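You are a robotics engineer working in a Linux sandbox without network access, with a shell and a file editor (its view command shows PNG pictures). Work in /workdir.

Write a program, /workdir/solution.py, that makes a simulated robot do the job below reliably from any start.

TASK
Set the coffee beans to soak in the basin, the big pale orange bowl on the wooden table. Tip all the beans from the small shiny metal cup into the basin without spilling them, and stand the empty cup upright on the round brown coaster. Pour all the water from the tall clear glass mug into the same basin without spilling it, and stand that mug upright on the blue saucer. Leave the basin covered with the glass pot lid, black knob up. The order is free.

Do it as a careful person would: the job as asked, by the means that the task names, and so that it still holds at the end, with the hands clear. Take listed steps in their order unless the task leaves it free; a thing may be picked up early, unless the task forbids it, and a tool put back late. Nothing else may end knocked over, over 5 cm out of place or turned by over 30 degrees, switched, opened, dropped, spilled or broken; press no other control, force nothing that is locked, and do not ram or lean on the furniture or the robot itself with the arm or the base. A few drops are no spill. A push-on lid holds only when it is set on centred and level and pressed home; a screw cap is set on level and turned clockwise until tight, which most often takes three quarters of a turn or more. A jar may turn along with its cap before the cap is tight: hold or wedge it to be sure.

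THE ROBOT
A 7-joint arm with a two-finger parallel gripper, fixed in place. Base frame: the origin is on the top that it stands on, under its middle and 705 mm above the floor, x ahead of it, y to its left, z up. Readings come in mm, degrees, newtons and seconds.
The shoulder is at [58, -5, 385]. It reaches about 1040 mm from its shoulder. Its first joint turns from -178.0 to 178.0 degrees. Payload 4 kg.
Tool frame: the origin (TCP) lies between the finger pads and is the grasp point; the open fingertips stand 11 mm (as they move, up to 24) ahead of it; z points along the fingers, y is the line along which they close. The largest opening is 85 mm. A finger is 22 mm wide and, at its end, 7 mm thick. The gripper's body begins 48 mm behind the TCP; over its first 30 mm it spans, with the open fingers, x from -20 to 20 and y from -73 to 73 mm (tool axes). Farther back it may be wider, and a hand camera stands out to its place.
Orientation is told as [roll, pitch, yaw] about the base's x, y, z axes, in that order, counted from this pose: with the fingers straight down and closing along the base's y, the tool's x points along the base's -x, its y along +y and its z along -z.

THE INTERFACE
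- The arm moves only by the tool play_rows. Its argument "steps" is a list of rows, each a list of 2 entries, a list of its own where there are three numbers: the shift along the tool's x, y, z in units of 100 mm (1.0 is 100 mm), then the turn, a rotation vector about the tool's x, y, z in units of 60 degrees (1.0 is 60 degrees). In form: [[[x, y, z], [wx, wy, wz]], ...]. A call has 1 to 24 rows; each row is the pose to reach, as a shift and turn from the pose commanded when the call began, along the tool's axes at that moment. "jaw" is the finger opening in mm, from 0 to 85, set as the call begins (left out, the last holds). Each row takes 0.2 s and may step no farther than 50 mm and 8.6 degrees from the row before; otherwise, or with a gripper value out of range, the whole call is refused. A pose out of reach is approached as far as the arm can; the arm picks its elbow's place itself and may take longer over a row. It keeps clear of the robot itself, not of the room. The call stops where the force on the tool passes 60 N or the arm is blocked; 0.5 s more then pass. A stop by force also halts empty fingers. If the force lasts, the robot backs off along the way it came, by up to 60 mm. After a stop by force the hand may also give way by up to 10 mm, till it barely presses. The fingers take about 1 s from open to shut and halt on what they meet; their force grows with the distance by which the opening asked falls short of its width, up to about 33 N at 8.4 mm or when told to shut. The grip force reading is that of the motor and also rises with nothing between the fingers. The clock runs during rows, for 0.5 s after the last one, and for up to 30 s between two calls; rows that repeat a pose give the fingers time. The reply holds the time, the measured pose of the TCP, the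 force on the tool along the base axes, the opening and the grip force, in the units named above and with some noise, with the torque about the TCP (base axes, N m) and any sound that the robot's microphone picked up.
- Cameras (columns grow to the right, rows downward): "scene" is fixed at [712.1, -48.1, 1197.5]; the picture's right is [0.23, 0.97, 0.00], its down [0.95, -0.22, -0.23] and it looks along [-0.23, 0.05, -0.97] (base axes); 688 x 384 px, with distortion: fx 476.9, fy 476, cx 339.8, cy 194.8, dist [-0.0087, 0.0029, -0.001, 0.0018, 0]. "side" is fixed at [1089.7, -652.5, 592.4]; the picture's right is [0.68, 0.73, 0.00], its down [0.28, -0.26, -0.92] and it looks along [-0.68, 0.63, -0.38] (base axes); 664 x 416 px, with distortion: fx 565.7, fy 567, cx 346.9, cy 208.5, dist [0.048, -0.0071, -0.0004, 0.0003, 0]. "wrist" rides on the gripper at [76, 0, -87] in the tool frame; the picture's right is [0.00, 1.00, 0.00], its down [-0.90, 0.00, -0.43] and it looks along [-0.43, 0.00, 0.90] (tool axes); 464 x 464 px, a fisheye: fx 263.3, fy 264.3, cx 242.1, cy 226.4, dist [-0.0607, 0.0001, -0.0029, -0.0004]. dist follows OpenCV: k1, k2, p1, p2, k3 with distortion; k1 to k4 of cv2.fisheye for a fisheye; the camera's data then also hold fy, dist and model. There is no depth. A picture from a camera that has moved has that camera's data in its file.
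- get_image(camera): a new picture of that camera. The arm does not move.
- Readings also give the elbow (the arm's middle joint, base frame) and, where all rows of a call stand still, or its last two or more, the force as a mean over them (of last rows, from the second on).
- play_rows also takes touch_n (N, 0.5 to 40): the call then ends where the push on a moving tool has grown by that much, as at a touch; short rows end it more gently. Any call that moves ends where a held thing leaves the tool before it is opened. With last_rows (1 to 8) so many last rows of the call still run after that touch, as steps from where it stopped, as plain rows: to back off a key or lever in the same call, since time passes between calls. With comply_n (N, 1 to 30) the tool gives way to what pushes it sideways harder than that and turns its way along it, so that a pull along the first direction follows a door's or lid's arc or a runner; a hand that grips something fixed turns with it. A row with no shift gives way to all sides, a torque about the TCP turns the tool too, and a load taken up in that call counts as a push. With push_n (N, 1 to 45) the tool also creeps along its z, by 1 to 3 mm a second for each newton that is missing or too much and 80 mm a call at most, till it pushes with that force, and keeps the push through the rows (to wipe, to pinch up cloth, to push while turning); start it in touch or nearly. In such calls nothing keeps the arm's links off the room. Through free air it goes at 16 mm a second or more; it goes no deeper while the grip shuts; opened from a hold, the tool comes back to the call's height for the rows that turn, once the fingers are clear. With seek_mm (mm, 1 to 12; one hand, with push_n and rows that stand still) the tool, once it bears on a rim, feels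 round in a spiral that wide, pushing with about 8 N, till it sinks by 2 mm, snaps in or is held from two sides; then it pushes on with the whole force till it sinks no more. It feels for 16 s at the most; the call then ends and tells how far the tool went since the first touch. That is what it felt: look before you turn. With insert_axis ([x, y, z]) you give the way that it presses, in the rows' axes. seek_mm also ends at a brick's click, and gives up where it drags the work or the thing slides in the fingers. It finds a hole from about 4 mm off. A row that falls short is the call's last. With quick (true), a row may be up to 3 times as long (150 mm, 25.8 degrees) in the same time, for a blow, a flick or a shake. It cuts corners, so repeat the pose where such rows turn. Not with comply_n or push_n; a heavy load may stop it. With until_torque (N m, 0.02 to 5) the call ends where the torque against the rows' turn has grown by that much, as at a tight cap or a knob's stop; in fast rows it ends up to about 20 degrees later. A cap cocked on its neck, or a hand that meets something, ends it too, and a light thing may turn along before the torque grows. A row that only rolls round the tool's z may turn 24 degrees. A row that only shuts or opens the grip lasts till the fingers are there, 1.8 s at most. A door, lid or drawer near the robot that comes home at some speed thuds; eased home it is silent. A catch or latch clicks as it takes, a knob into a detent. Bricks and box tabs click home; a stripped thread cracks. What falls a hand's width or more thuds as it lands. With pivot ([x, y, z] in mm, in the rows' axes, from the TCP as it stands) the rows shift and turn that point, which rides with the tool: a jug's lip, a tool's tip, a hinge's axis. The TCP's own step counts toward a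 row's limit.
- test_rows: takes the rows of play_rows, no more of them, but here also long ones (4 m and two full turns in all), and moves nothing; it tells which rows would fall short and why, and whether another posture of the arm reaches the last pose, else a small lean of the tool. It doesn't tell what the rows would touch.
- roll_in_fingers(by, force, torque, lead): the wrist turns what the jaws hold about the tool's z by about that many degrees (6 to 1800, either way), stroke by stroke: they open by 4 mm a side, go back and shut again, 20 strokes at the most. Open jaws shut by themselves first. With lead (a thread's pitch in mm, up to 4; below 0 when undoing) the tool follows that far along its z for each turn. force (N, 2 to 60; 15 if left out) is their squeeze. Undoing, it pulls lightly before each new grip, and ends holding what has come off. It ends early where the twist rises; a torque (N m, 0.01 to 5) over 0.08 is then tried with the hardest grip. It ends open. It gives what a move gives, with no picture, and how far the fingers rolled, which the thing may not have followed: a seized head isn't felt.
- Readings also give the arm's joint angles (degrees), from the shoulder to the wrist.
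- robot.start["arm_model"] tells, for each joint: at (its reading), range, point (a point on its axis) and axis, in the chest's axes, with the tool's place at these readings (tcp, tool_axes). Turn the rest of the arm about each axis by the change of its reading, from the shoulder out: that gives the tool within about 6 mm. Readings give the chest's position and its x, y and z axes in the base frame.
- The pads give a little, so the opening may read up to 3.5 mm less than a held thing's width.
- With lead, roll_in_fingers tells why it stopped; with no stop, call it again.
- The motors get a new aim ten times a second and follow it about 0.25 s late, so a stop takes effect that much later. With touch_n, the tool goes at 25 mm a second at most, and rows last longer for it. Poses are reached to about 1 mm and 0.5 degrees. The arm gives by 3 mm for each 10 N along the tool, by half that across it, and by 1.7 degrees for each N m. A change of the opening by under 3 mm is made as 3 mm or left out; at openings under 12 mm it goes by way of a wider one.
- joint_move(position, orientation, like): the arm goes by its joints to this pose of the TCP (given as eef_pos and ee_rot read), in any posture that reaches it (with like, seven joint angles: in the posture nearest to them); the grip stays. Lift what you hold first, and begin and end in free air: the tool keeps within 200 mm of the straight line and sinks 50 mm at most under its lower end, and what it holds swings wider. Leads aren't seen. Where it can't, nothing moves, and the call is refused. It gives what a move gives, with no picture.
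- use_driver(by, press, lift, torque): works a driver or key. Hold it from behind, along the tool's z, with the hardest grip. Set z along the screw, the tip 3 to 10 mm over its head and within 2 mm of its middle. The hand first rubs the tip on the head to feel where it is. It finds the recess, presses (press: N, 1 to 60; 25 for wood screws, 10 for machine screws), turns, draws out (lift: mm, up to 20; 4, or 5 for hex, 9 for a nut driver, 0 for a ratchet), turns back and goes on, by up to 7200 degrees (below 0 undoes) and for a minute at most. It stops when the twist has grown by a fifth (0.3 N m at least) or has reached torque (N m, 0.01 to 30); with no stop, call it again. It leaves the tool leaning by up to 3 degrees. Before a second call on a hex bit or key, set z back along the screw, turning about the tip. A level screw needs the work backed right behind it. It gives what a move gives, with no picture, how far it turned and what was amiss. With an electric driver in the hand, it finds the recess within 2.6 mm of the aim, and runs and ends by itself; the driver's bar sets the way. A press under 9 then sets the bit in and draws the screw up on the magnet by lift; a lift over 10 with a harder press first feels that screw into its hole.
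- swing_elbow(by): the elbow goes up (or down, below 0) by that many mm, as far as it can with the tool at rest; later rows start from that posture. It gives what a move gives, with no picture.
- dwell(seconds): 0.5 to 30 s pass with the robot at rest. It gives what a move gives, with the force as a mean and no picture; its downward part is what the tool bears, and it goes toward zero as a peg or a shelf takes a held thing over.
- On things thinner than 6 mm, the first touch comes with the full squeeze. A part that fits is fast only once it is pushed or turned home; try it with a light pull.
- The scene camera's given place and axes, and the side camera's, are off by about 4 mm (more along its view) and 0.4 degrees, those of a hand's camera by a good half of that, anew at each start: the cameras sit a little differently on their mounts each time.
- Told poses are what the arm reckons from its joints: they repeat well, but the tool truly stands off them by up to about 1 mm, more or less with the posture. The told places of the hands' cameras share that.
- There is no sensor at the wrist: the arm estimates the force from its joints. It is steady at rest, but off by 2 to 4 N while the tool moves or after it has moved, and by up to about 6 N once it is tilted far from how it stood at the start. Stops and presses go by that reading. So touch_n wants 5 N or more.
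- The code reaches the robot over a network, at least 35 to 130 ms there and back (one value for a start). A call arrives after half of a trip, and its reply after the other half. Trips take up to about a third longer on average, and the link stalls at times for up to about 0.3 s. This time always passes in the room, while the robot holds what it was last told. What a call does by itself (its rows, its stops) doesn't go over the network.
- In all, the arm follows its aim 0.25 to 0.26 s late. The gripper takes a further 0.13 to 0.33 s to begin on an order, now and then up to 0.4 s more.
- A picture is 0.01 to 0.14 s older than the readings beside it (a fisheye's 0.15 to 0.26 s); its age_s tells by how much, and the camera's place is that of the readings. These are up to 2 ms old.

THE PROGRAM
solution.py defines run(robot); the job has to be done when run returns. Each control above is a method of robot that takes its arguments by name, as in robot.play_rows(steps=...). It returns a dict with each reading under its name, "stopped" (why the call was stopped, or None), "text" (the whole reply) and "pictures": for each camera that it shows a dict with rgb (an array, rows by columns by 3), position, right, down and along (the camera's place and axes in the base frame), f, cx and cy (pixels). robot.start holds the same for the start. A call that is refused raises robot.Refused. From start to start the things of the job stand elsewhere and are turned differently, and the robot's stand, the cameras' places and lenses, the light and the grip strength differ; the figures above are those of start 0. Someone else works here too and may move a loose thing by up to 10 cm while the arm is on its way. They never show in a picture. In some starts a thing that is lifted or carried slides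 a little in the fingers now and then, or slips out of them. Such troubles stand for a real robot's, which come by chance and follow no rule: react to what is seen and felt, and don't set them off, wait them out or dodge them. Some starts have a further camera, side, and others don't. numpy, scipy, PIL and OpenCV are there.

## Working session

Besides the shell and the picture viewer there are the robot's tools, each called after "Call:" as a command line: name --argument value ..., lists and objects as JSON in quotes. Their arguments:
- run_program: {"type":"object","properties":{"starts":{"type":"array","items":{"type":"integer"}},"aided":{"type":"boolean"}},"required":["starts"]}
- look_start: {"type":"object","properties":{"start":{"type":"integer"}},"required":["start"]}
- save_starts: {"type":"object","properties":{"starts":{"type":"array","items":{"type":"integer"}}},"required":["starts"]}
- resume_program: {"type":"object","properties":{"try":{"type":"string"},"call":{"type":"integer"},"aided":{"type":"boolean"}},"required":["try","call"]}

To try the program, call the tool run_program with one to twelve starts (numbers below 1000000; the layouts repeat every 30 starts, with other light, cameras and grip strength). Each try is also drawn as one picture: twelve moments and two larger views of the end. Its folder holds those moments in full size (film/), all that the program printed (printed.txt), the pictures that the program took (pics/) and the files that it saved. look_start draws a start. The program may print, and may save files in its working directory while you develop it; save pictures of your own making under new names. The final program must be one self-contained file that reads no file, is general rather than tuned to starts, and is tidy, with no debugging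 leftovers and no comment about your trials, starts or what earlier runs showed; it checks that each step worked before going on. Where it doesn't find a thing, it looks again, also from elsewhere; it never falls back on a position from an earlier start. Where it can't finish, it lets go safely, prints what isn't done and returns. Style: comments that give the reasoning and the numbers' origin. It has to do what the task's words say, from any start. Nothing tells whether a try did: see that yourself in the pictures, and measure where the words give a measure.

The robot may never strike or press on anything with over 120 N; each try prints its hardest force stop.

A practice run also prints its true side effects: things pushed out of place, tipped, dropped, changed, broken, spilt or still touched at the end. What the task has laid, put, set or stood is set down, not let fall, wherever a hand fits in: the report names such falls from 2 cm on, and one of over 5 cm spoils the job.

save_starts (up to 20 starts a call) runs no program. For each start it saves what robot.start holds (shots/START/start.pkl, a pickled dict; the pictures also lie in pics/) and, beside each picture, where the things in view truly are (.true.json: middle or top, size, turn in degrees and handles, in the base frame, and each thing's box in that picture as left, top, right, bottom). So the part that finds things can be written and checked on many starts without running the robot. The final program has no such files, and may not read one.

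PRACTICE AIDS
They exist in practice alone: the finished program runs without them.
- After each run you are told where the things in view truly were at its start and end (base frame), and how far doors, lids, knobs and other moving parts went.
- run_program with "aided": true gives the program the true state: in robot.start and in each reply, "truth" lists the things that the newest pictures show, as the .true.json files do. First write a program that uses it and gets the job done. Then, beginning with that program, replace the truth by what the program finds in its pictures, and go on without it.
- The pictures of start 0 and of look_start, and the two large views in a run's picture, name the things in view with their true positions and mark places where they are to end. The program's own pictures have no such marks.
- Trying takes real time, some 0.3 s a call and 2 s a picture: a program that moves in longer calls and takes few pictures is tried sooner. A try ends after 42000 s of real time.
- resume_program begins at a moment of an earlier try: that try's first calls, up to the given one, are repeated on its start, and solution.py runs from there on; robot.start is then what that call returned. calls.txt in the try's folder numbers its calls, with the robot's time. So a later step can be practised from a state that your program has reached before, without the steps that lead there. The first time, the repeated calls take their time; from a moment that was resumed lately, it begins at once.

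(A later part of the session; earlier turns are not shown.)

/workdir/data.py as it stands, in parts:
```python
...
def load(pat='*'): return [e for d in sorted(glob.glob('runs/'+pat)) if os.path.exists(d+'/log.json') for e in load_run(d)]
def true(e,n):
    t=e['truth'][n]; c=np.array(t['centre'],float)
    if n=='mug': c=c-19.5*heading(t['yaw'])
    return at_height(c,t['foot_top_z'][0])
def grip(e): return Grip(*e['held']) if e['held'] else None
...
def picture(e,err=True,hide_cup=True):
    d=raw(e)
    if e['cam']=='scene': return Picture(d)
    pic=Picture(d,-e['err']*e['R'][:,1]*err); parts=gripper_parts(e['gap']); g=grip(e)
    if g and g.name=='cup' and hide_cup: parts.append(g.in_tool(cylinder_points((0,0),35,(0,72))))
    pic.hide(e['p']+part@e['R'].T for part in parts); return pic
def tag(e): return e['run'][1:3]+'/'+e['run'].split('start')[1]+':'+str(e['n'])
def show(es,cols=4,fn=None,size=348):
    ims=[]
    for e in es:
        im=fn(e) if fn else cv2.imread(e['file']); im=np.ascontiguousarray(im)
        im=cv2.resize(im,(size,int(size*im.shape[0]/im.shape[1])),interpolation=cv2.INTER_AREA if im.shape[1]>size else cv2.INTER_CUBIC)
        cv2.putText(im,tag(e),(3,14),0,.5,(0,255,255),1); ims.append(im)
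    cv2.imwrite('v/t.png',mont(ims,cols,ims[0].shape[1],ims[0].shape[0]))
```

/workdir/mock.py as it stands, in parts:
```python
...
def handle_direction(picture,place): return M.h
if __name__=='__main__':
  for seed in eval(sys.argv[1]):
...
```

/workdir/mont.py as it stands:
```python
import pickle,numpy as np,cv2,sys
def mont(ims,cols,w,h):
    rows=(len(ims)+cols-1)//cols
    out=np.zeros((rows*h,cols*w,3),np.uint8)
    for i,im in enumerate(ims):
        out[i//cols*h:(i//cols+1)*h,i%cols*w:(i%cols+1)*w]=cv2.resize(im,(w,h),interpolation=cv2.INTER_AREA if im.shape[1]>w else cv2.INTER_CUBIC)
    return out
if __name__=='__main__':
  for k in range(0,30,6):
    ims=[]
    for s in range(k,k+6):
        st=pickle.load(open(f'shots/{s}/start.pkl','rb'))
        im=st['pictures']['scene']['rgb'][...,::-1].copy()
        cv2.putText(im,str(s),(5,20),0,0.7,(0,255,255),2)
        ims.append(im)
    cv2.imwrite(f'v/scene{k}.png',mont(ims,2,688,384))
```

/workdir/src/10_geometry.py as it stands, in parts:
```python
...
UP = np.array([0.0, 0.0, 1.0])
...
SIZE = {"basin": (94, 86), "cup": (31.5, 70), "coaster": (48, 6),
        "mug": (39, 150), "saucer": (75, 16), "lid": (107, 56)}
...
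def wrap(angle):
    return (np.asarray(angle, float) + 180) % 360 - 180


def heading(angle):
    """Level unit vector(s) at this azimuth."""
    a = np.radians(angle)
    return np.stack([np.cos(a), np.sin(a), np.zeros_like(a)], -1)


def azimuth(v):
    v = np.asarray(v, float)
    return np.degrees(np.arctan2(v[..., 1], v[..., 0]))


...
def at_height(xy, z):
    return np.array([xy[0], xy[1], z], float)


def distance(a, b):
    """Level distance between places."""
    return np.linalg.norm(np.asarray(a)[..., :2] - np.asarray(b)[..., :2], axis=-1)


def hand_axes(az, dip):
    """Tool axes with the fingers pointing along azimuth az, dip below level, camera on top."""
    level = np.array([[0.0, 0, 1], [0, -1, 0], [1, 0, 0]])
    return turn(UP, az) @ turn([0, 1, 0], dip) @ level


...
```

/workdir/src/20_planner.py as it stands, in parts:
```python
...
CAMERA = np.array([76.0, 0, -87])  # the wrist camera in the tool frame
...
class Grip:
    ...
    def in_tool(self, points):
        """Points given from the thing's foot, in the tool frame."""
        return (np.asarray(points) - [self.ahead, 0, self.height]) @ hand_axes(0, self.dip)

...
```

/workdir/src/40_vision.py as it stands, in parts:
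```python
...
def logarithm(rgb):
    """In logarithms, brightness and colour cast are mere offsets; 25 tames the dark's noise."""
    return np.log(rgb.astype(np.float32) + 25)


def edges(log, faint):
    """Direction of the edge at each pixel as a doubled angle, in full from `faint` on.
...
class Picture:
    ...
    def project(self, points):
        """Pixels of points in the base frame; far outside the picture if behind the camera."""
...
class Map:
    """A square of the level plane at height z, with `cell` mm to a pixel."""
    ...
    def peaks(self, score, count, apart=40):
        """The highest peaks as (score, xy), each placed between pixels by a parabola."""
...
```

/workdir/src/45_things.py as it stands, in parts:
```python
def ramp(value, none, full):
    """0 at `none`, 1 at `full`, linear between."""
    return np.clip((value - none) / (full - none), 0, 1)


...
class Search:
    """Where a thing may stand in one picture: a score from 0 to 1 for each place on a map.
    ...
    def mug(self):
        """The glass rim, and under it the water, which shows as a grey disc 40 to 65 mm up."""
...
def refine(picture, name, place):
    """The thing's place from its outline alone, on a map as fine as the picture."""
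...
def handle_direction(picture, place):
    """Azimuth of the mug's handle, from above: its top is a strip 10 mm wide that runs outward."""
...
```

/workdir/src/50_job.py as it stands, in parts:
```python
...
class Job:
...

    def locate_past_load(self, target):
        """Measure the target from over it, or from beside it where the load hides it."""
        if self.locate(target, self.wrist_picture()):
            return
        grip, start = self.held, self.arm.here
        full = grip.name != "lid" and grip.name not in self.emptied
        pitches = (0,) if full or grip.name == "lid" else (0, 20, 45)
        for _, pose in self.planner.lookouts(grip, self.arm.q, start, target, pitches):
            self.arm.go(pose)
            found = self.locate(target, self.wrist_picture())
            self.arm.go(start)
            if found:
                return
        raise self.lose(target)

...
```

View /workdir/v/t.png

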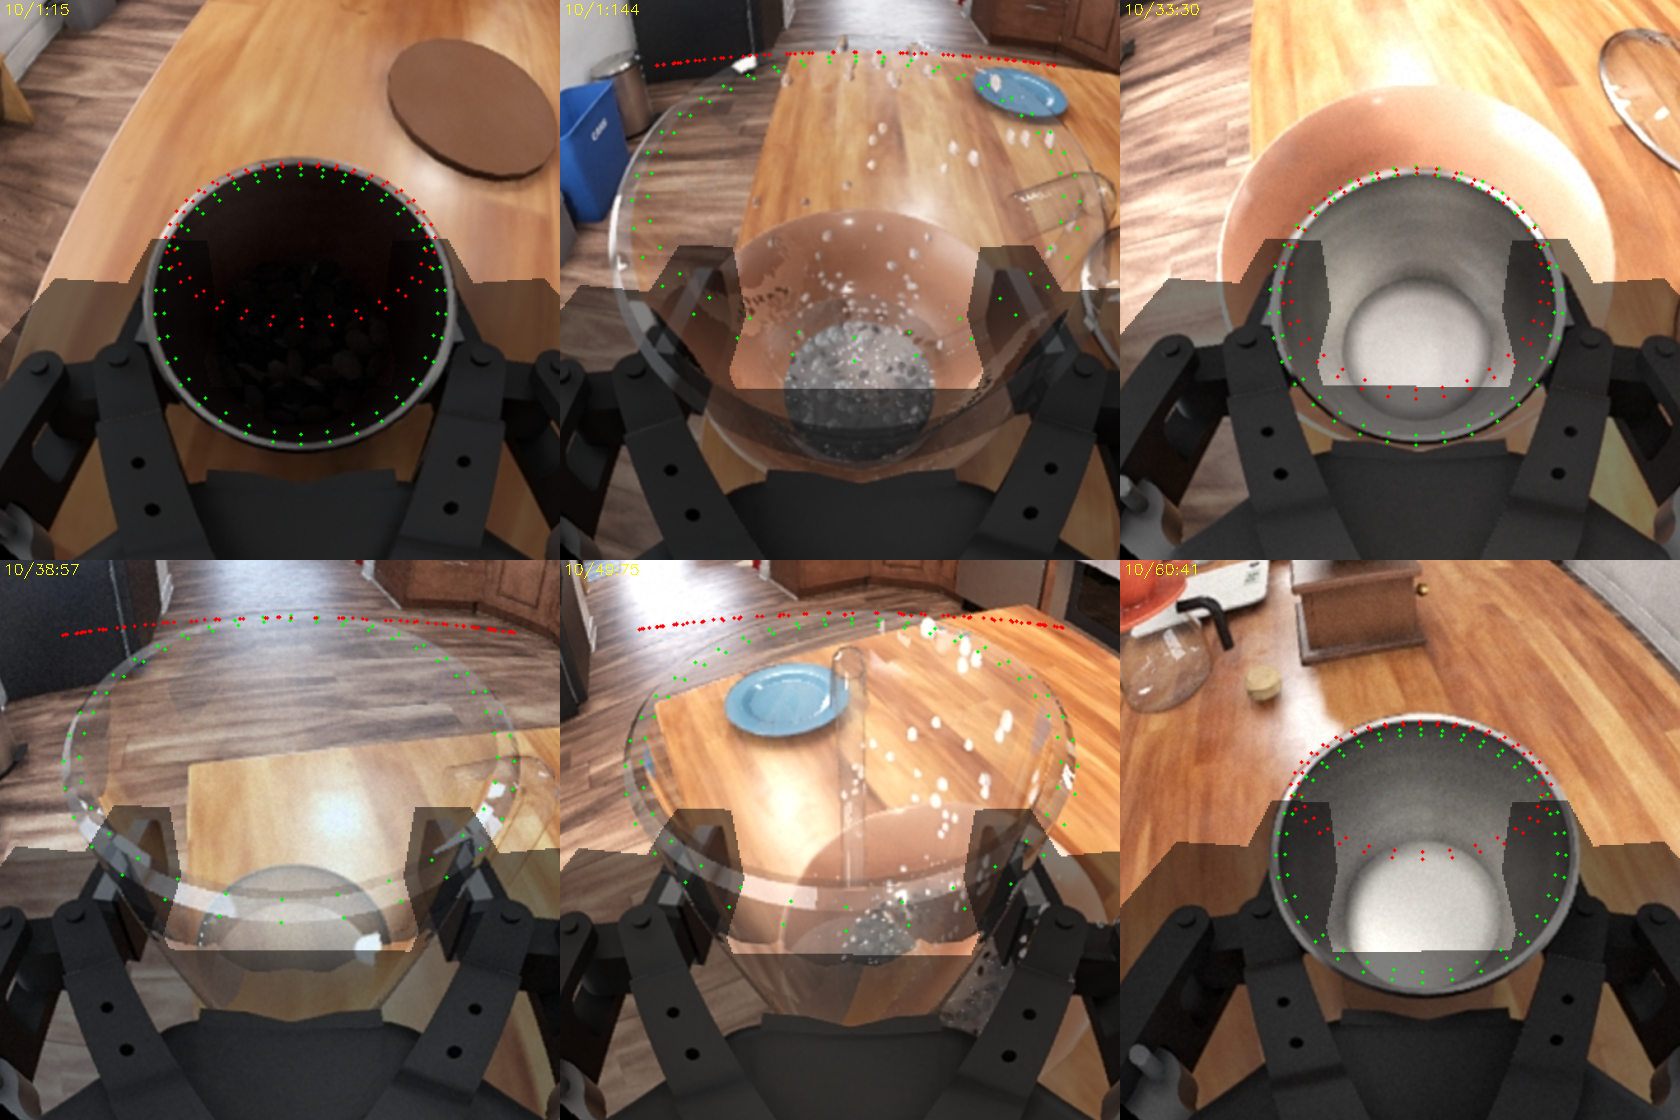

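```bash
cd /workdir; cat > t3.py <<'E'
from data import *
D=load()
RIM={'cup':((29.7,31.7),70),'mug':((36,39),150),'lid':((104,107),4)}
def fit_grip(picture,p,R,grip,faint=float(os.environ.get('F',.012)),dbg=False):
    radii,top=RIM[grip.name]
    angles=np.arange(0,360,4.0)
    field=np.dstack(edges(logarithm(picture.rgb),faint))
    if grip.name=='lid': field*=picture.clear[...,None]
    first=best=np.r_[grip.in_tool([0,0,top]),grip.dip]
    for span,blur in (((20,3,16,20),4),((3,2,3,4),1.5),((1,.6,1,1.2),1)):
        f=cv2.GaussianBlur(field,(0,0),blur)
        n=(21,3,17,15) if blur>3 else (7,5,7,7)
        g=best+np.array(list(itertools.product(*(np.linspace(-s,s,k) for s,k in zip(span,n)))))
        H=hand_axes(0,g[:,3]); score=0
        for r in radii:
            uv=picture.project(p+(g[:,None,:3]+(r*heading(angles))@H)@R.T)
            t=np.roll(uv,-1,1)-np.roll(uv,1,1); a=2*np.arctan2(t[...,0],-t[...,1]); w=np.linalg.norm(t,axis=-1)
            v=cv2.remap(f,uv,None,cv2.INTER_LINEAR)
            score=score+((v[...,0]*np.cos(a)+v[...,1]*np.sin(a))*w).sum(1)/w.sum(1)/len(radii)
        over=((CAMERA-g[:,:3])*H[:,2]).sum(1)
        score=score*ramp(over,5,20)
        best=g[score.argmax()]
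    x,y,z=hand_axes(0,best[3])@best[:3]
    return score.max(),replace(grip,dip=best[3],ahead=-x,height=top-z),y
if __name__=='__main__':
  nm=sys.argv[1]; ims={}
  for e in D:
    if e['cam']=='wrist' and e['held'] and e['held'][0]==nm and e['who'][1]!='locate_past_load':
        g=grip(e); pic=picture(e,hide_cup=False); t0=time.time(); sc,f,y=fit_grip(pic,e['p'],e['R'],g)
        t=e['truth'][nm]; A=e['R']@hand_axes(0,f.dip).T
        c=np.array([-f.ahead,0,SIZE[nm][1]/2-f.height])+(19.5*heading(g.handle) if nm=='mug' else 0)
        err=(e['p']+A@c-t['centre'])@A
        print(tag(e),e['who'][1][:8],'score %.2f  ddip %5.1f ahead %5.1f dh %5.1f y %4.1f | tilt fit %5.1f true %3d err'%(sc,f.dip-g.dip,f.ahead,f.height-g.height,y,np.degrees(np.arccos(A[2,2])),t['tilt']),err,'%.1fs'%(time.time()-t0))
E
OMP_NUM_THREADS=1 python3 t3.py cup > o1.txt & OMP_NUM_THREADS=1 python3 t3.py mug > o2.txt; wait; cat o1.txt o2.txt; OMP_NUM_THREADS=1 python3 t3.py lid
```

```text
10/1:15 grasp score 0.97  ddip   1.2 ahead   0.4 dh  -4.8 y  0.0 | tilt fit   1.0 true   0 err [-0.9  1.   4.5] 0.5s
10/1:17 check_gr score 0.97  ddip   1.7 ahead   0.1 dh  -4.4 y -0.7 | tilt fit   1.5 true   0 err [-0.7  0.7  4.1] 0.3s
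10/1:20 check_gr score 0.97  ddip  -0.3 ahead   1.8 dh  -5.2 y -1.0 | tilt fit   0.9 true   0 err [-2.6  0.1  4.7] 0.3s
10/1:23 pour score 0.97  ddip  -0.1 ahead   2.1 dh  -3.5 y -0.3 | tilt fit  50.0 true  50 err [-3.4  0.1  3. ] 0.3s
10/1:28 check_gr score 0.92  ddip   1.0 ahead   1.3 dh  -0.9 y -0.7 | tilt fit 129.2 true 130 err [-2.4  0.4  1.2] 0.3s
10/1:30 check_gr score 0.96  ddip   2.3 ahead   1.0 dh  -5.4 y -0.4 | tilt fit   2.2 true   0 err [-1.4  0.5  4.8] 0.4s
10/1:33 check_gr score 0.94  ddip  -1.7 ahead   2.5 dh  -5.9 y -0.7 | tilt fit   1.8 true   0 err [-4.6  0.7  5.6] 0.5s
10/14:12 grasp score 0.96  ddip  -0.2 ahead   2.8 dh  -5.5 y -0.6 | tilt fit   0.4 true   0 err [ 1.9 -0.4  5.4] 0.4s
10/14:14 check_gr score 0.96  ddip   1.0 ahead   2.3 dh  -5.3 y  0.0 | tilt fit   1.0 true   0 err [ 2.5 -0.4  4.8] 0.4s
10/14:17 check_gr score 0.94  ddip   3.8 ahead   1.2 dh  -4.6 y  1.0 | tilt fit   3.8 true   0 err [ 3.1 -0.9  3.7] 0.3s
10/14:20 pour score 0.95  ddip   1.2 ahead   3.2 dh  -4.4 y  0.7 | tilt fit  49.1 true  50 err [1.6 0.2 4.4] 0.3s
10/14:25 check_gr score 0.94  ddip   1.0 ahead   4.6 dh  -3.7 y  1.7 | tilt fit 129.1 true 130 err [-1.1 -0.9  4.9] 0.4s
10/14:27 check_gr score 0.93  ddip   3.9 ahead   1.7 dh  -5.0 y  0.7 | tilt fit   4.1 true   1 err [ 3.1 -0.2  3.9] 0.4s
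10/14:30 check_gr score 0.93  ddip  -1.8 ahead   3.8 dh  -5.9 y  0.6 | tilt fit   1.6 true   1 err [-0.   0.2  5.3] 0.4s
10/33:15 grasp score 0.96  ddip   1.5 ahead  -1.1 dh   2.3 y -0.7 | tilt fit   1.5 true   0 err [ 4.4  0.1 -2.2] 0.4s
10/33:17 check_gr score 0.97  ddip   1.7 ahead  -1.4 dh   2.5 y  0.3 | tilt fit   1.7 true   0 err [ 4.7 -0.1 -2.1] 0.4s
10/33:20 check_gr score 0.95  ddip   0.6 ahead  -1.1 dh   2.2 y  0.0 | tilt fit   0.6 true   0 err [ 4.1 -0.4 -2.2] 0.4s
10/33:23 pour score 0.95  ddip   1.2 ahead  -0.0 dh   2.5 y -0.3 | tilt fit  48.8 true  50 err [ 2.5  0.2 -2.1] 0.4s
10/33:28 check_gr score 0.92  ddip   1.0 ahead   0.4 dh   4.7 y -0.3 | tilt fit 128.8 true 130 err [ 2.7  0.1 -4.5] 0.4s
10/33:30 check_gr score 0.94  ddip   2.7 ahead  -0.6 dh   1.6 y -0.3 | tilt fit   2.4 true   0 err [ 4.2  0.3 -1.8] 0.4s
10/33:33 check_gr score 0.92  ddip   3.8 ahead  -2.1 dh   2.4 y -0.7 | tilt fit   3.6 true   0 err [ 5.9  0.4 -2.4] 0.4s
10/38:16 grasp score 0.96  ddip   1.8 ahead  -0.4 dh  -2.1 y  1.4 | tilt fit   1.6 true   0 err [4.6 0.6 2.1] 0.3s
10/38:18 check_gr score 0.96  ddip   0.8 ahead   0.3 dh  -2.5 y  0.0 | tilt fit   0.5 true   0 err [3.1 1.3 2.5] 0.4s
10/38:21 check_gr score 0.96  ddip   5.2 ahead  -1.7 dh  -1.5 y  0.3 | tilt fit   4.9 true   0 err [5.9 0.5 0.5] 0.4s
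10/38:24 pour score 0.94  ddip   1.7 ahead   1.0 dh  -0.9 y  0.0 | tilt fit  48.2 true  49 err [3.  0.8 0.8] 0.3s
10/38:29 check_gr score 0.89  ddip  -0.3 ahead   1.6 dh  -0.2 y  0.3 | tilt fit 130.4 true 130 err [1.7 1.6 0.4] 0.3s
10/38:31 check_gr score 0.95  ddip   5.2 ahead  -1.7 dh  -1.5 y  0.3 | tilt fit   5.3 true   0 err [5.2 1.  1.4] 0.3s
10/38:34 check_gr score 0.95  ddip   0.1 ahead  -0.0 dh  -2.9 y -0.3 | tilt fit   0.6 true   1 err [2.8 0.8 3.4] 0.3s
10/49:13 grasp score 0.95  ddip  -1.3 ahead  -0.4 dh   0.3 y  0.3 | tilt fit   1.5 true   0 err [0.6 0.2 0. ] 0.5s
10/49:15 check_gr score 0.95  ddip   1.5 ahead  -1.1 dh   1.1 y -0.3 | tilt fit   1.3 true   0 err [ 2.1 -0.  -1.3] 0.3s
10/49:18 check_gr score 0.96  ddip   4.1 ahead  -1.8 dh   0.8 y -0.3 | tilt fit   4.0 true   0 err [ 2.7 -0.4 -1. ] 0.4s
10/49:21 pour score 0.96  ddip   0.3 ahead   0.1 dh   1.0 y  0.7 | tilt fit  49.6 true  50 err [ 0.2  0.5 -0.6] 0.4s
10/49:26 check_gr score 0.95  ddip   8.1 ahead  -0.9 dh   2.5 y  1.3 | tilt fit 122.6 true 129 err [ 2.  -0.3 -2.1] 0.3s
10/49:28 check_gr score 0.93  ddip   4.6 ahead  -2.2 dh   0.1 y  0.0 | tilt fit   4.3 true   0 err [ 3.3 -0.1 -0.7] 0.4s
10/49:31 check_gr score 0.94  ddip  -0.4 ahead   0.1 dh  -0.7 y  0.0 | tilt fit   0.5 true   0 err [ 0.7 -0.2  1.2] 0.3s
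10/60:23 grasp score 0.95  ddip   1.5 ahead  -3.6 dh   5.5 y -1.7 | tilt fit   1.6 true   0 err [ 4.4  0.8 -5.7] 0.3s
10/60:25 check_gr score 0.95  ddip   3.1 ahead  -4.2 dh   6.4 y -0.3 | tilt fit   3.2 true   0 err [ 4.9  0.2 -6.4] 0.3s
10/60:28 check_gr score 0.95  ddip   1.9 ahead  -3.7 dh   6.3 y -0.3 | tilt fit   1.8 true   0 err [ 4.1 -0.1 -5.8] 0.3s
10/60:31 pour score 0.95  ddip   0.5 ahead  -1.5 dh   5.0 y  0.7 | tilt fit  49.7 true  50 err [ 2.4 -0.4 -4.9] 0.3s
10/60:36 check_gr score 0.89  ddip   4.4 ahead  -1.6 dh   5.9 y  1.7 | tilt fit 126.0 true 128 err [ 1.9 -0.9 -8.4] 0.4s
10/60:38 check_gr score 0.93  ddip   5.5 ahead  -3.6 dh   1.8 y -0.3 | tilt fit   5.3 true   4 err [ 3.7  0.3 -5.1] 0.3s
10/60:41 check_gr score 0.94  ddip   6.9 ahead  -0.3 dh  -4.9 y -0.7 | tilt fit   6.8 true   6 err [ 2.   0.4 -5.1] 0.3s
10/1:135 check_gr score 0.56  ddip   1.8 ahead   1.3 dh  -3.9 y -0.3 | tilt fit   4.2 true   5 err [-3.  -0.8  5. ] 0.6s
10/1:138 pour score 0.47  ddip   9.6 ahead   2.5 dh  -4.0 y -2.0 | tilt fit  40.2 true  39 err [-4.6 -0.4  5.9] 0.3s
10/1:142 check_gr score 0.39  ddip  15.2 ahead  -4.0 dh   2.7 y  1.3 | tilt fit 104.7 true 109 err [ 3.9 -1.  -0.6] 0.3s
10/1:144 check_gr score 0.46  ddip  13.0 ahead  -2.4 dh  -2.9 y -1.0 | tilt fit  12.9 true  10 err [ 2.4 -0.3  4.6] 0.3s
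10/1:147 check_gr score 0.48  ddip -19.1 ahead  -1.1 dh   5.5 y  5.6 | tilt fit  19.0 true  10 err [ -8.8  -1.1 -10.3] 0.3s
10/14:64 check_gr score 0.66  ddip   2.7 ahead   1.3 dh  -4.3 y  0.0 | tilt fit   2.5 true   0 err [ 0.1 -0.7  4.8] 0.3s
10/14:67 check_gr score 0.63  ddip   2.7 ahead   1.7 dh  -5.2 y -0.3 | tilt fit   2.7 true   0 err [1.  0.2 5.3] 0.5s
10/14:70 pour score 0.57  ddip   1.7 ahead   4.1 dh  -3.5 y  0.0 | tilt fit  48.5 true  50 err [-2.1  0.2  3.6] 0.3s
10/14:74 check_gr score 0.37  ddip  11.9 ahead  -7.4 dh   4.0 y  0.6 | tilt fit 109.8 true 120 err [13.6 -0.3 -0.9] 0.4s
10/14:76 check_gr score 0.61  ddip   2.7 ahead   1.9 dh  -4.9 y  0.3 | tilt fit   2.8 true   0 err [ 0.2 -0.4  5.6] 0.3s
10/14:79 check_gr score 0.53  ddip -12.4 ahead   2.0 dh  -5.7 y  2.7 | tilt fit  12.6 true   0 err [-4.5 -2.1  2.7] 0.4s
10/33:55 check_gr score 0.58  ddip   0.0 ahead  -0.6 dh  -1.9 y  0.0 | tilt fit   0.2 true   0 err [1.8 0.2 1.5] 0.4s
10/33:58 check_gr score 0.59  ddip   0.0 ahead  -1.5 dh  -1.3 y -1.0 | tilt fit   0.5 true   0 err [3.6 0.7 0.6] 0.4s
10/33:61 pour score 0.50  ddip   0.4 ahead  -1.5 dh  -0.7 y -1.0 | tilt fit  49.9 true  50 err [ 3.4 -0.3  0.5] 0.3s
10/33:65 check_gr score 0.43  ddip   2.1 ahead  -4.4 dh   1.4 y  0.7 | tilt fit 118.0 true 120 err [ 6.4  0.1 -0.7] 0.3s
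10/33:67 check_gr score 0.55  ddip   1.1 ahead  -4.0 dh  -1.2 y -0.7 | tilt fit   0.8 true   0 err [5.5 0.1 0.8] 0.3s
10/33:70 check_gr score 0.53  ddip -18.5 ahead   5.0 dh  19.3 y -5.0 | tilt fit  18.9 true   0 err [ -3.4  -0.6 -23.6] 0.3s
10/38:57 check_gr score 0.53  ddip -13.1 ahead  -7.3 dh  -3.1 y -1.3 | tilt fit  13.2 true   0 err [ 4.3 -2.1  2.2] 0.4s
10/38:60 check_gr score 0.64  ddip   1.5 ahead  -2.5 dh   0.4 y -0.7 | tilt fit   1.4 true   1 err [ 4.2 -1.3  2. ] 0.4s
10/38:63 pour score 0.42  ddip  -0.3 ahead -16.6 dh   5.0 y  0.0 | tilt fit  50.1 true  49 err [17.9 -2.5 -4.7] 0.3s
10/38:67 check_gr score 0.45  ddip   3.4 ahead  -2.2 dh   1.4 y -0.4 | tilt fit 116.5 true 119 err [ 4.6 -1.7 -0.4] 0.3s
10/38:69 check_gr score 0.63  ddip   2.5 ahead  -1.7 dh  -0.6 y -0.7 | tilt fit   2.0 true   1 err [ 2.6 -1.3  2.5] 0.4s
10/38:72 check_gr score 0.59  ddip   2.7 ahead  -2.4 dh  -0.1 y -0.7 | tilt fit   2.6 true   1 err [ 3.6 -1.5  1. ] 0.4s
10/49:62 check_gr score 0.57  ddip  -0.4 ahead   0.6 dh  -1.5 y  2.0 | tilt fit   0.6 true   1 err [-0.8  0.1  2.2] 0.4s
10/49:65 check_gr score 0.64  ddip   1.1 ahead  -2.7 dh  -1.6 y  0.0 | tilt fit   0.4 true   1 err [ 3.4 -0.   1.9] 0.4s
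10/49:68 pour score 0.50  ddip   1.3 ahead  -2.4 dh  -1.0 y  1.7 | tilt fit  48.9 true  49 err [ 2.5 -0.3  1.7] 0.4s
10/49:73 check_gr score 0.62  ddip   1.2 ahead  -1.9 dh   1.0 y  2.7 | tilt fit 119.4 true 120 err [ 2.4 -0.1 -0.3] 0.3s
10/49:75 check_gr score 0.57  ddip   1.7 ahead  -3.9 dh  -1.3 y -0.3 | tilt fit   1.5 true   1 err [ 3.9 -0.3  2.1] 0.4s
10/49:78 check_gr score 0.51  ddip   0.4 ahead  -1.0 dh  -1.9 y  1.0 | tilt fit   0.2 true   1 err [0.9 0.3 1.9] 0.4s
10/60:62 check_gr score 0.43  ddip -14.3 ahead  -6.1 dh  -3.6 y  4.7 | tilt fit  14.3 true   0 err [ 1.1 -0.8 -1.8] 0.4s
10/60:65 check_gr score 0.61  ddip   2.1 ahead  -8.4 dh   3.4 y -0.3 | tilt fit   1.9 true   0 err [ 7.1  0.3 -3.8] 0.4s
10/60:68 pour score 0.56  ddip   0.2 ahead  -5.1 dh   2.3 y  2.3 | tilt fit  49.8 true  50 err [ 3.5 -0.7 -2.6] 0.3s
10/60:72 check_gr score 0.43  ddip   1.5 ahead  -6.6 dh   4.7 y  2.3 | tilt fit 120.0 true 120 err [ 5.8 -0.8 -4.2] 0.3s
10/60:74 check_gr score 0.61  ddip   2.5 ahead  -8.8 dh   4.2 y  0.0 | tilt fit   2.7 true   0 err [ 7.6 -0.9 -4.1] 0.4s
10/60:77 check_gr score 0.52  ddip   1.0 ahead  -6.5 dh   2.6 y  0.7 | tilt fit   1.4 true   0 err [ 4.8 -0.5 -2.8] 0.5s
10/1:167 check_gr score 0.53  ddip  22.3 ahead  30.1 dh -10.9 y  0.0 | tilt fit  22.3 true   0 err [-18.7   0.1   8.1] 0.4s
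10/1:170 check_gr score 0.51  ddip -19.1 ahead -33.5 dh -13.5 y -1.6 | tilt fit  18.9 true   0 err [25.2  0.5 11.6] 0.3s
10/1:191 check_gr score 0.54  ddip  18.2 ahead  23.3 dh  -8.9 y -1.7 | tilt fit  18.0 true   0 err [-14.8   0.3   0.4] 0.4s
10/1:194 check_gr score 0.54  ddip  19.5 ahead  24.6 dh  -9.1 y -1.6 | tilt fit  19.3 true   0 err [-15.8   0.8   0.1] 0.3s
10/14:113 check_gr score 0.52  ddip  19.5 ahead  26.8 dh  -3.8 y -0.6 | tilt fit  19.7 true   0 err [-15.7   0.4   1.8] 0.3s
10/14:116 check_gr score 0.51  ddip -23.1 ahead -48.2 dh  -7.8 y -0.3 | tilt fit  23.1 true   0 err [38.  -0.1  6. ] 0.3s
10/33:90 check_gr score 0.50  ddip  22.3 ahead  29.9 dh   1.5 y  2.7 | tilt fit  22.2 true   0 err [-17.2   0.1  -4.8] 0.3s
10/33:93 check_gr score 0.49  ddip  21.9 ahead  29.5 dh   2.4 y  2.7 | tilt fit  21.9 true   0 err [-17.   -0.2  -5.4] 0.3s
10/38:108 check_gr score 0.53  ddip -17.9 ahead -42.8 dh  -5.3 y  0.6 | tilt fit  17.7 true   0 err [36.8  0.2  4.9] 0.4s
10/38:111 check_gr score 0.52  ddip -21.7 ahead -46.5 dh  -5.1 y  0.7 | tilt fit  21.6 true   0 err [38.6  0.4  4. ] 0.3s
```

```bash
cd /workdir; cat > t3.py <<'E'
from data import *
D=load()
RIM={'cup':(((29.7,.5),(31.7,.5)),70),'mug':(((36,.5),(39,.5),(32,-.35),(43,-.35)),150),'lid':(((103,.5),(107,.5),(95,-.35),(115,-.35)),4)}
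def fit_grip(picture,p,R,grip,faint=float(os.environ.get('F',.012)),dbg=False):
    radii,top=RIM[grip.name]
    angles=np.arange(0,360,4.0)
    field=np.dstack(edges(logarithm(picture.rgb),faint))
    if grip.name=='lid': field*=picture.clear[...,None]
    first=best=np.r_[grip.in_tool([0,0,top]),grip.dip]
    beams=best[None]
    for span,n,blur,keep in (((21,2,16,21),(29,3,17,15),2.5,8),((1.5,1.5,1.5,2.4),(5,3,5,5),1.2,3),((.8,.6,.8,1),(5,3,5,5),1,1)):
        f=cv2.GaussianBlur(field,(0,0),blur)
        g=(beams[:,None]+np.array(list(itertools.product(*(np.linspace(-s,s,k) for s,k in zip(span,n)))))).reshape(-1,4)
        H=hand_axes(0,g[:,3]); score=0
        for r,k in radii:
            uv=picture.project(p+(g[:,None,:3]+(r*heading(angles))@H)@R.T)
            t=np.roll(uv,-1,1)-np.roll(uv,1,1); a=2*np.arctan2(t[...,0],-t[...,1]); w=np.linalg.norm(t,axis=-1)
            v=cv2.remap(f,uv,None,cv2.INTER_LINEAR)
            if grip.name=='lid': w=w*0+1
            score=score+k*((v[...,0]*np.cos(a)+v[...,1]*np.sin(a))*w).sum(1)/w.sum(1)
        over=((CAMERA-g[:,:3])*H[:,2]).sum(1)
        score=score*ramp(over,5,20)
        beams=g[np.argsort(-score)[:keep]]
    best=beams[0]
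    x,y,z=hand_axes(0,best[3])@best[:3]
    return score.max(),replace(grip,dip=best[3],ahead=-x,height=top-z),y
if __name__=='__main__':
  nm=sys.argv[1]; ims={}
  for e in D:
    if e['cam']=='wrist' and e['held'] and e['held'][0]==nm and e['who'][1]!='locate_past_load':
        g=grip(e); pic=picture(e,hide_cup=False); t0=time.time(); sc,f,y=fit_grip(pic,e['p'],e['R'],g)
        t=e['truth'][nm]; A=e['R']@hand_axes(0,f.dip).T
        c=np.array([-f.ahead,0,SIZE[nm][1]/2-f.height])+(19.5*heading(g.handle) if nm=='mug' else 0)
        err=(e['p']+A@c-t['centre'])@A
        print(tag(e),e['who'][1][:8],'score %.2f  ddip %5.1f ahead %5.1f dh %5.1f y %4.1f | tilt fit %5.1f true %3d err'%(sc,f.dip-g.dip,f.ahead,f.height-g.height,y,np.degrees(np.arccos(A[2,2])),t['tilt']),err,'%.1fs'%(time.time()-t0))
E
OMP_NUM_THREADS=1 python3 t3.py lid > o1.txt & OMP_NUM_THREADS=1 python3 t3.py mug > o2.txt; wait; cat o1.txt o2.txt
```

```text
10/1:167 check_gr score 0.47  ddip  -6.0 ahead -10.1 dh  -8.7 y -0.9 | tilt fit   6.0 true   0 err [7.7 0.1 8.2] 1.2s
10/1:170 check_gr score 0.53  ddip  -0.7 ahead  -1.1 dh  -7.8 y -1.1 | tilt fit   0.5 true   0 err [1.7 0.5 7.1] 0.9s
10/1:191 check_gr score 0.51  ddip  -4.9 ahead  -6.5 dh -11.0 y -0.5 | tilt fit   5.1 true   0 err [6.3 0.3 4.2] 1.1s
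10/1:194 check_gr score 0.51  ddip   0.0 ahead   0.5 dh -10.8 y -2.6 | tilt fit   0.2 true   0 err [1.2 0.8 3.6] 0.9s
10/14:113 check_gr score 0.47  ddip  -5.4 ahead  -8.9 dh  -5.3 y  0.0 | tilt fit   5.2 true   0 err [7.7 0.4 5.4] 1.0s
10/14:116 check_gr score 0.52  ddip  -7.6 ahead -13.2 dh  -4.9 y -0.6 | tilt fit   7.6 true   0 err [10.6 -0.1  4.8] 0.9s
10/33:90 check_gr score 0.43  ddip   0.0 ahead  -0.8 dh   0.9 y  2.0 | tilt fit   0.3 true   0 err [ 2.8  0.1 -1.3] 1.0s
10/33:93 check_gr score 0.44  ddip  -8.2 ahead -14.6 dh  -2.3 y  2.6 | tilt fit   8.2 true   0 err [12.4 -0.2  1.9] 0.9s
10/38:108 check_gr score 0.46  ddip  -9.5 ahead -18.6 dh  -3.6 y  0.6 | tilt fit   9.3 true   0 err [16.9  0.2  3.7] 0.9s
10/38:111 check_gr score 0.51  ddip  -8.2 ahead -16.3 dh  -2.4 y  0.6 | tilt fit   8.1 true   0 err [15.2  0.4  2.4] 1.2s
10/1:135 check_gr score 0.52  ddip   2.4 ahead   0.5 dh  -3.8 y -0.6 | tilt fit   3.7 true   5 err [-2.  -0.8  4.9] 1.2s
10/1:138 pour score 0.47  ddip  12.5 ahead  -1.3 dh  -1.8 y -0.6 | tilt fit  37.3 true  39 err [ 0.3 -0.4  4. ] 0.9s
10/1:142 check_gr score 0.39  ddip  12.2 ahead  -0.9 dh  -0.1 y -0.6 | tilt fit 107.7 true 109 err [-0.2 -1.   1.8] 1.0s
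10/1:144 check_gr score 0.41  ddip  13.4 ahead  -3.1 dh  -3.0 y -0.5 | tilt fit  13.3 true  10 err [ 3.1 -0.3  4.7] 0.9s
10/1:147 check_gr score 0.44  ddip  10.0 ahead  -0.6 dh  -3.7 y -0.5 | tilt fit  10.1 true  10 err [-1.3 -1.1  5.4] 1.0s
10/14:64 check_gr score 0.59  ddip   2.0 ahead   2.5 dh  -4.8 y  0.0 | tilt fit   1.8 true   0 err [-1.3 -0.7  5.2] 0.9s
10/14:67 check_gr score 0.54  ddip   2.3 ahead   2.3 dh  -4.8 y -0.5 | tilt fit   2.3 true   0 err [0.3 0.2 4.9] 0.9s
10/14:70 pour score 0.52  ddip   2.4 ahead   2.9 dh  -3.1 y  0.0 | tilt fit  47.9 true  50 err [-0.7  0.2  3.4] 0.9s
10/14:74 check_gr score 0.38  ddip   2.5 ahead   2.3 dh  -1.7 y  0.6 | tilt fit 118.1 true 120 err [ 0.8 -0.3  3.5] 0.9s
10/14:76 check_gr score 0.53  ddip   2.5 ahead   2.0 dh  -4.9 y  0.5 | tilt fit   2.6 true   0 err [ 0.  -0.4  5.6] 1.1s
10/14:79 check_gr score 0.46  ddip   2.8 ahead   0.0 dh  -5.0 y -0.6 | tilt fit   2.6 true   0 err [ 1.7 -2.1  5.5] 0.9s
10/33:55 check_gr score 0.52  ddip   0.6 ahead  -1.8 dh  -1.7 y -0.6 | tilt fit   0.6 true   0 err [3.  0.2 1.3] 1.0s
10/33:58 check_gr score 0.60  ddip   0.7 ahead  -2.6 dh  -1.4 y -1.1 | tilt fit   0.9 true   0 err [4.8 0.7 0.8] 0.9s
10/33:61 pour score 0.42  ddip   0.2 ahead  -1.8 dh   0.1 y  0.0 | tilt fit  50.0 true  50 err [ 3.7 -0.3 -0.4] 0.9s
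10/33:65 check_gr score 0.39  ddip   1.8 ahead  -4.0 dh   1.4 y  0.5 | tilt fit 118.3 true 120 err [ 5.9  0.1 -0.8] 0.9s
10/33:67 check_gr score 0.52  ddip   1.2 ahead  -4.3 dh  -1.0 y -1.1 | tilt fit   0.9 true   0 err [5.8 0.1 0.5] 0.9s
10/33:70 check_gr score 0.50  ddip   2.9 ahead  -7.2 dh  -0.2 y  0.0 | tilt fit   2.5 true   0 err [ 8.4 -0.6  0.1] 0.9s
10/38:57 check_gr score 0.52  ddip   1.8 ahead  -2.3 dh  -0.2 y  0.0 | tilt fit   1.7 true   0 err [ 3.6 -2.1  0.4] 0.9s
10/38:60 check_gr score 0.49  ddip   3.5 ahead  -5.5 dh   1.7 y -1.5 | tilt fit   3.4 true   1 err [ 7.8 -1.3  0.7] 1.0s
10/38:63 pour score 0.45  ddip   2.9 ahead  -2.0 dh   0.1 y -0.6 | tilt fit  46.9 true  49 err [ 4.3 -2.5  0.3] 0.9s
10/38:67 check_gr score 0.42  ddip   2.5 ahead  -0.9 dh   1.1 y -0.6 | tilt fit 117.4 true 119 err [ 3.1 -1.7 -0.1] 0.9s
10/38:69 check_gr score 0.46  ddip   3.5 ahead  -3.4 dh   0.5 y -1.1 | tilt fit   3.0 true   1 err [ 4.6 -1.3  1.5] 0.9s
10/38:72 check_gr score 0.50  ddip   2.8 ahead  -2.5 dh  -0.1 y -0.5 | tilt fit   2.7 true   1 err [ 3.7 -1.5  1. ] 0.9s
10/49:62 check_gr score 0.52  ddip  -0.5 ahead   0.5 dh  -1.2 y  2.0 | tilt fit   0.7 true   1 err [-0.7  0.1  1.9] 1.1s
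10/49:65 check_gr score 0.50  ddip   1.2 ahead  -2.7 dh  -1.9 y  0.0 | tilt fit   0.5 true   1 err [ 3.4 -0.   2.2] 0.9s
10/49:68 pour score 0.49  ddip   1.3 ahead  -2.3 dh  -1.2 y  1.5 | tilt fit  49.0 true  49 err [ 2.4 -0.3  1.9] 1.0s
10/49:73 check_gr score 0.59  ddip   1.7 ahead  -2.6 dh   1.2 y  2.6 | tilt fit 119.2 true 120 err [ 3.3 -0.1 -0.3] 0.9s
10/49:75 check_gr score 0.48  ddip   1.9 ahead  -4.2 dh  -1.5 y  1.5 | tilt fit   1.7 true   1 err [ 4.2 -0.3  2.4] 0.9s
10/49:78 check_gr score 0.45  ddip  -0.5 ahead   0.3 dh  -1.9 y  0.6 | tilt fit   0.7 true   1 err [-0.7  0.3  1.6] 0.9s
10/60:62 check_gr score 0.48  ddip   0.7 ahead  -5.1 dh   2.3 y  1.5 | tilt fit   0.7 true   0 err [ 3.8 -0.8 -2.3] 0.9s
10/60:65 check_gr score 0.58  ddip   0.0 ahead  -8.3 dh   2.7 y -0.5 | tilt fit   0.3 true   0 err [ 6.4  0.3 -3.8] 1.1s
10/60:68 pour score 0.53  ddip   0.0 ahead  -4.8 dh   2.3 y  2.0 | tilt fit  49.8 true  50 err [ 3.2 -0.7 -2.7] 0.9s
10/60:72 check_gr score 0.42  ddip   0.5 ahead  -5.0 dh   3.9 y  2.0 | tilt fit 120.1 true 120 err [ 3.9 -0.8 -3.7] 1.0s
10/60:74 check_gr score 0.56  ddip  -0.7 ahead  -7.4 dh   2.5 y  0.0 | tilt fit   0.6 true   0 err [ 5.3 -0.9 -3.5] 0.9s
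10/60:77 check_gr score 0.44  ddip   1.3 ahead  -6.8 dh   2.7 y  0.5 | tilt fit   1.7 true   0 err [ 5.3 -0.5 -2.9] 1.0s
```

```bash
cd /workdir; cat > t5.py <<'E'
from data import *
D=load()
bad=[]
for e in D:
    if e['cam']=='wrist' and e['who'][1] in('grasp','inspect') and 'cup' in e['emptied'] and 'mug' not in e['emptied'] or e['who'][1]=='inspect' and distance(e['pos'],true(e,'mug'))<60:
        pic=picture(e); tr=true(e,'mug'); S=Search(pic,tr+[10,10,0],60,2); m,sc=S.mug(); s,xy=m.peaks(sc,1)[0]
        pl=refine(pic,'mug',at_height(xy,0)); h=handle_direction(pic,pl); y=e['R'][:,1]; x=np.cross(UP,y)
        eh=wrap(h-e['truth']['mug']['yaw'])
        print(tag(e),e['who'][1],'camz %.0f score %.2f lateral %.1f along %.1f  cal %.1f handle err %.0f rel %.0f'%(e['pos'][2],s,(pl-tr)@y,(pl-tr)@x,e['err'],eh,wrap(e['truth']['mug']['yaw']-azimuth(x))),e['truth']['mug']['size'],e['truth']['mug']['yaw'])
        if abs(eh)>6: bad.append(e)
def fn(e):
    m=Map(picture(e),true(e,'mug'),110,123,.6); return (np.exp(m.log)-25).clip(0,255).astype(np.uint8)[...,::-1]
good=[e for e in D if tag(e) in ('10/33:50','10/49:57')]
show(bad+good,4,fn)
E
OMP_NUM_THREADS=1 python3 t5.py
```

```text
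10/1:4 inspect camz 432 score 0.90 lateral -0.1 along -2.9  cal 0.0 handle err -117 rel -173 [117.0, 78.0, 150.0] 127.0
10/1:50 grasp camz 332 score 0.89 lateral 1.1 along -2.2  cal -0.7 handle err -141 rel -150 [117.0, 78.0, 150.0] 127.0
10/1:61 grasp camz 331 score 0.88 lateral 1.7 along -1.5  cal -0.7 handle err 174 rel -121 [117.0, 78.0, 150.0] 176.0
10/1:72 grasp camz 332 score 0.89 lateral 1.7 along -1.5  cal -0.7 handle err 138 rel -71 [117.0, 78.0, 150.0] -154.0
10/1:80 inspect camz 432 score 0.91 lateral 0.8 along -1.8  cal -0.7 handle err 2 rel -94 [117.0, 78.0, 150.0] -154.0
10/1:83 grasp camz 332 score 0.89 lateral 2.2 along -0.8  cal -0.7 handle err 2 rel -72 [117.0, 78.0, 150.0] -154.0
10/1:92 inspect camz 432 score 0.90 lateral 1.2 along -2.1  cal -0.7 handle err 2 rel -94 [117.0, 78.0, 150.0] -154.0
10/1:95 grasp camz 332 score 0.89 lateral 2.2 along -0.3  cal -0.7 handle err 2 rel -72 [117.0, 78.0, 150.0] -154.0
10/1:104 inspect camz 432 score 0.90 lateral 0.6 along -1.6  cal -0.7 handle err 0 rel -94 [117.0, 78.0, 150.0] -154.0
10/1:107 grasp camz 332 score 0.90 lateral 2.7 along 0.4  cal -0.7 handle err 146 rel -72 [117.0, 78.0, 150.0] -154.0
10/1:116 inspect camz 432 score 0.89 lateral 0.9 along -1.5  cal -0.7 handle err 0 rel -94 [117.0, 78.0, 150.0] -154.0
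10/1:119 grasp camz 333 score 0.89 lateral 1.8 along -0.7  cal -0.7 handle err 2 rel -70 [117.0, 78.0, 150.0] -154.0
10/14:3 inspect camz 431 score 0.88 lateral 1.5 along 0.7  cal 0.0 handle err -2 rel -144 [117.0, 78.0, 150.0] -114.0
10/14:46 grasp camz 332 score 0.89 lateral 0.9 along 4.1  cal 0.7 handle err 0 rel -18 [117.0, 78.0, 150.0] -114.0
10/14:58 grasp camz 331 score 0.78 lateral -1.2 along 1.2  cal 0.7 handle err -2 rel -48 [117.0, 78.0, 150.0] -34.0
10/33:6 inspect camz 432 score 0.84 lateral -0.6 along 0.3  cal 0.0 handle err -1 rel 79 [117.0, 78.0, 150.0] 19.0
10/33:49 grasp camz 331 score 0.85 lateral -2.8 along 1.8  cal 0.6 handle err -1 rel 51 [117.0, 78.0, 150.0] 19.0
10/38:8 inspect camz 432 score 0.84 lateral -5.8 along 0.8  cal 0.0 handle err 2 rel -166 [117.0, 78.0, 150.0] -136.0
10/38:51 grasp camz 332 score 0.85 lateral 2.7 along -0.3  cal -1.5 handle err 2 rel -82 [117.0, 78.0, 150.0] -136.0
10/49:3 inspect camz 431 score 0.85 lateral -2.1 along -1.5  cal 0.0 handle err -1 rel 133 [117.0, 78.0, 150.0] -17.0
10/49:46 grasp camz 332 score 0.84 lateral -2.8 along -0.4  cal -0.5 handle err -1 rel 11 [117.0, 78.0, 150.0] -17.0
10/49:54 inspect camz 432 score 0.86 lateral -1.2 along 1.8  cal -0.5 handle err -1 rel -17 [117.0, 78.0, 150.0] -17.0
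10/49:56 grasp camz 331 score 0.82 lateral -3.8 along 0.2  cal -0.5 handle err -3 rel 1 [117.0, 78.0, 150.0] -17.0
10/60:15 inspect camz 432 score 0.85 lateral -0.5 along -4.0  cal 0.0 handle err 2 rel -4 [117.0, 78.0, 150.0] 176.0
10/60:56 grasp camz 331 score 0.85 lateral -0.3 along -1.7  cal 1.6 handle err 4 rel -32 [117.0, 78.0, 150.0] 176.0
```

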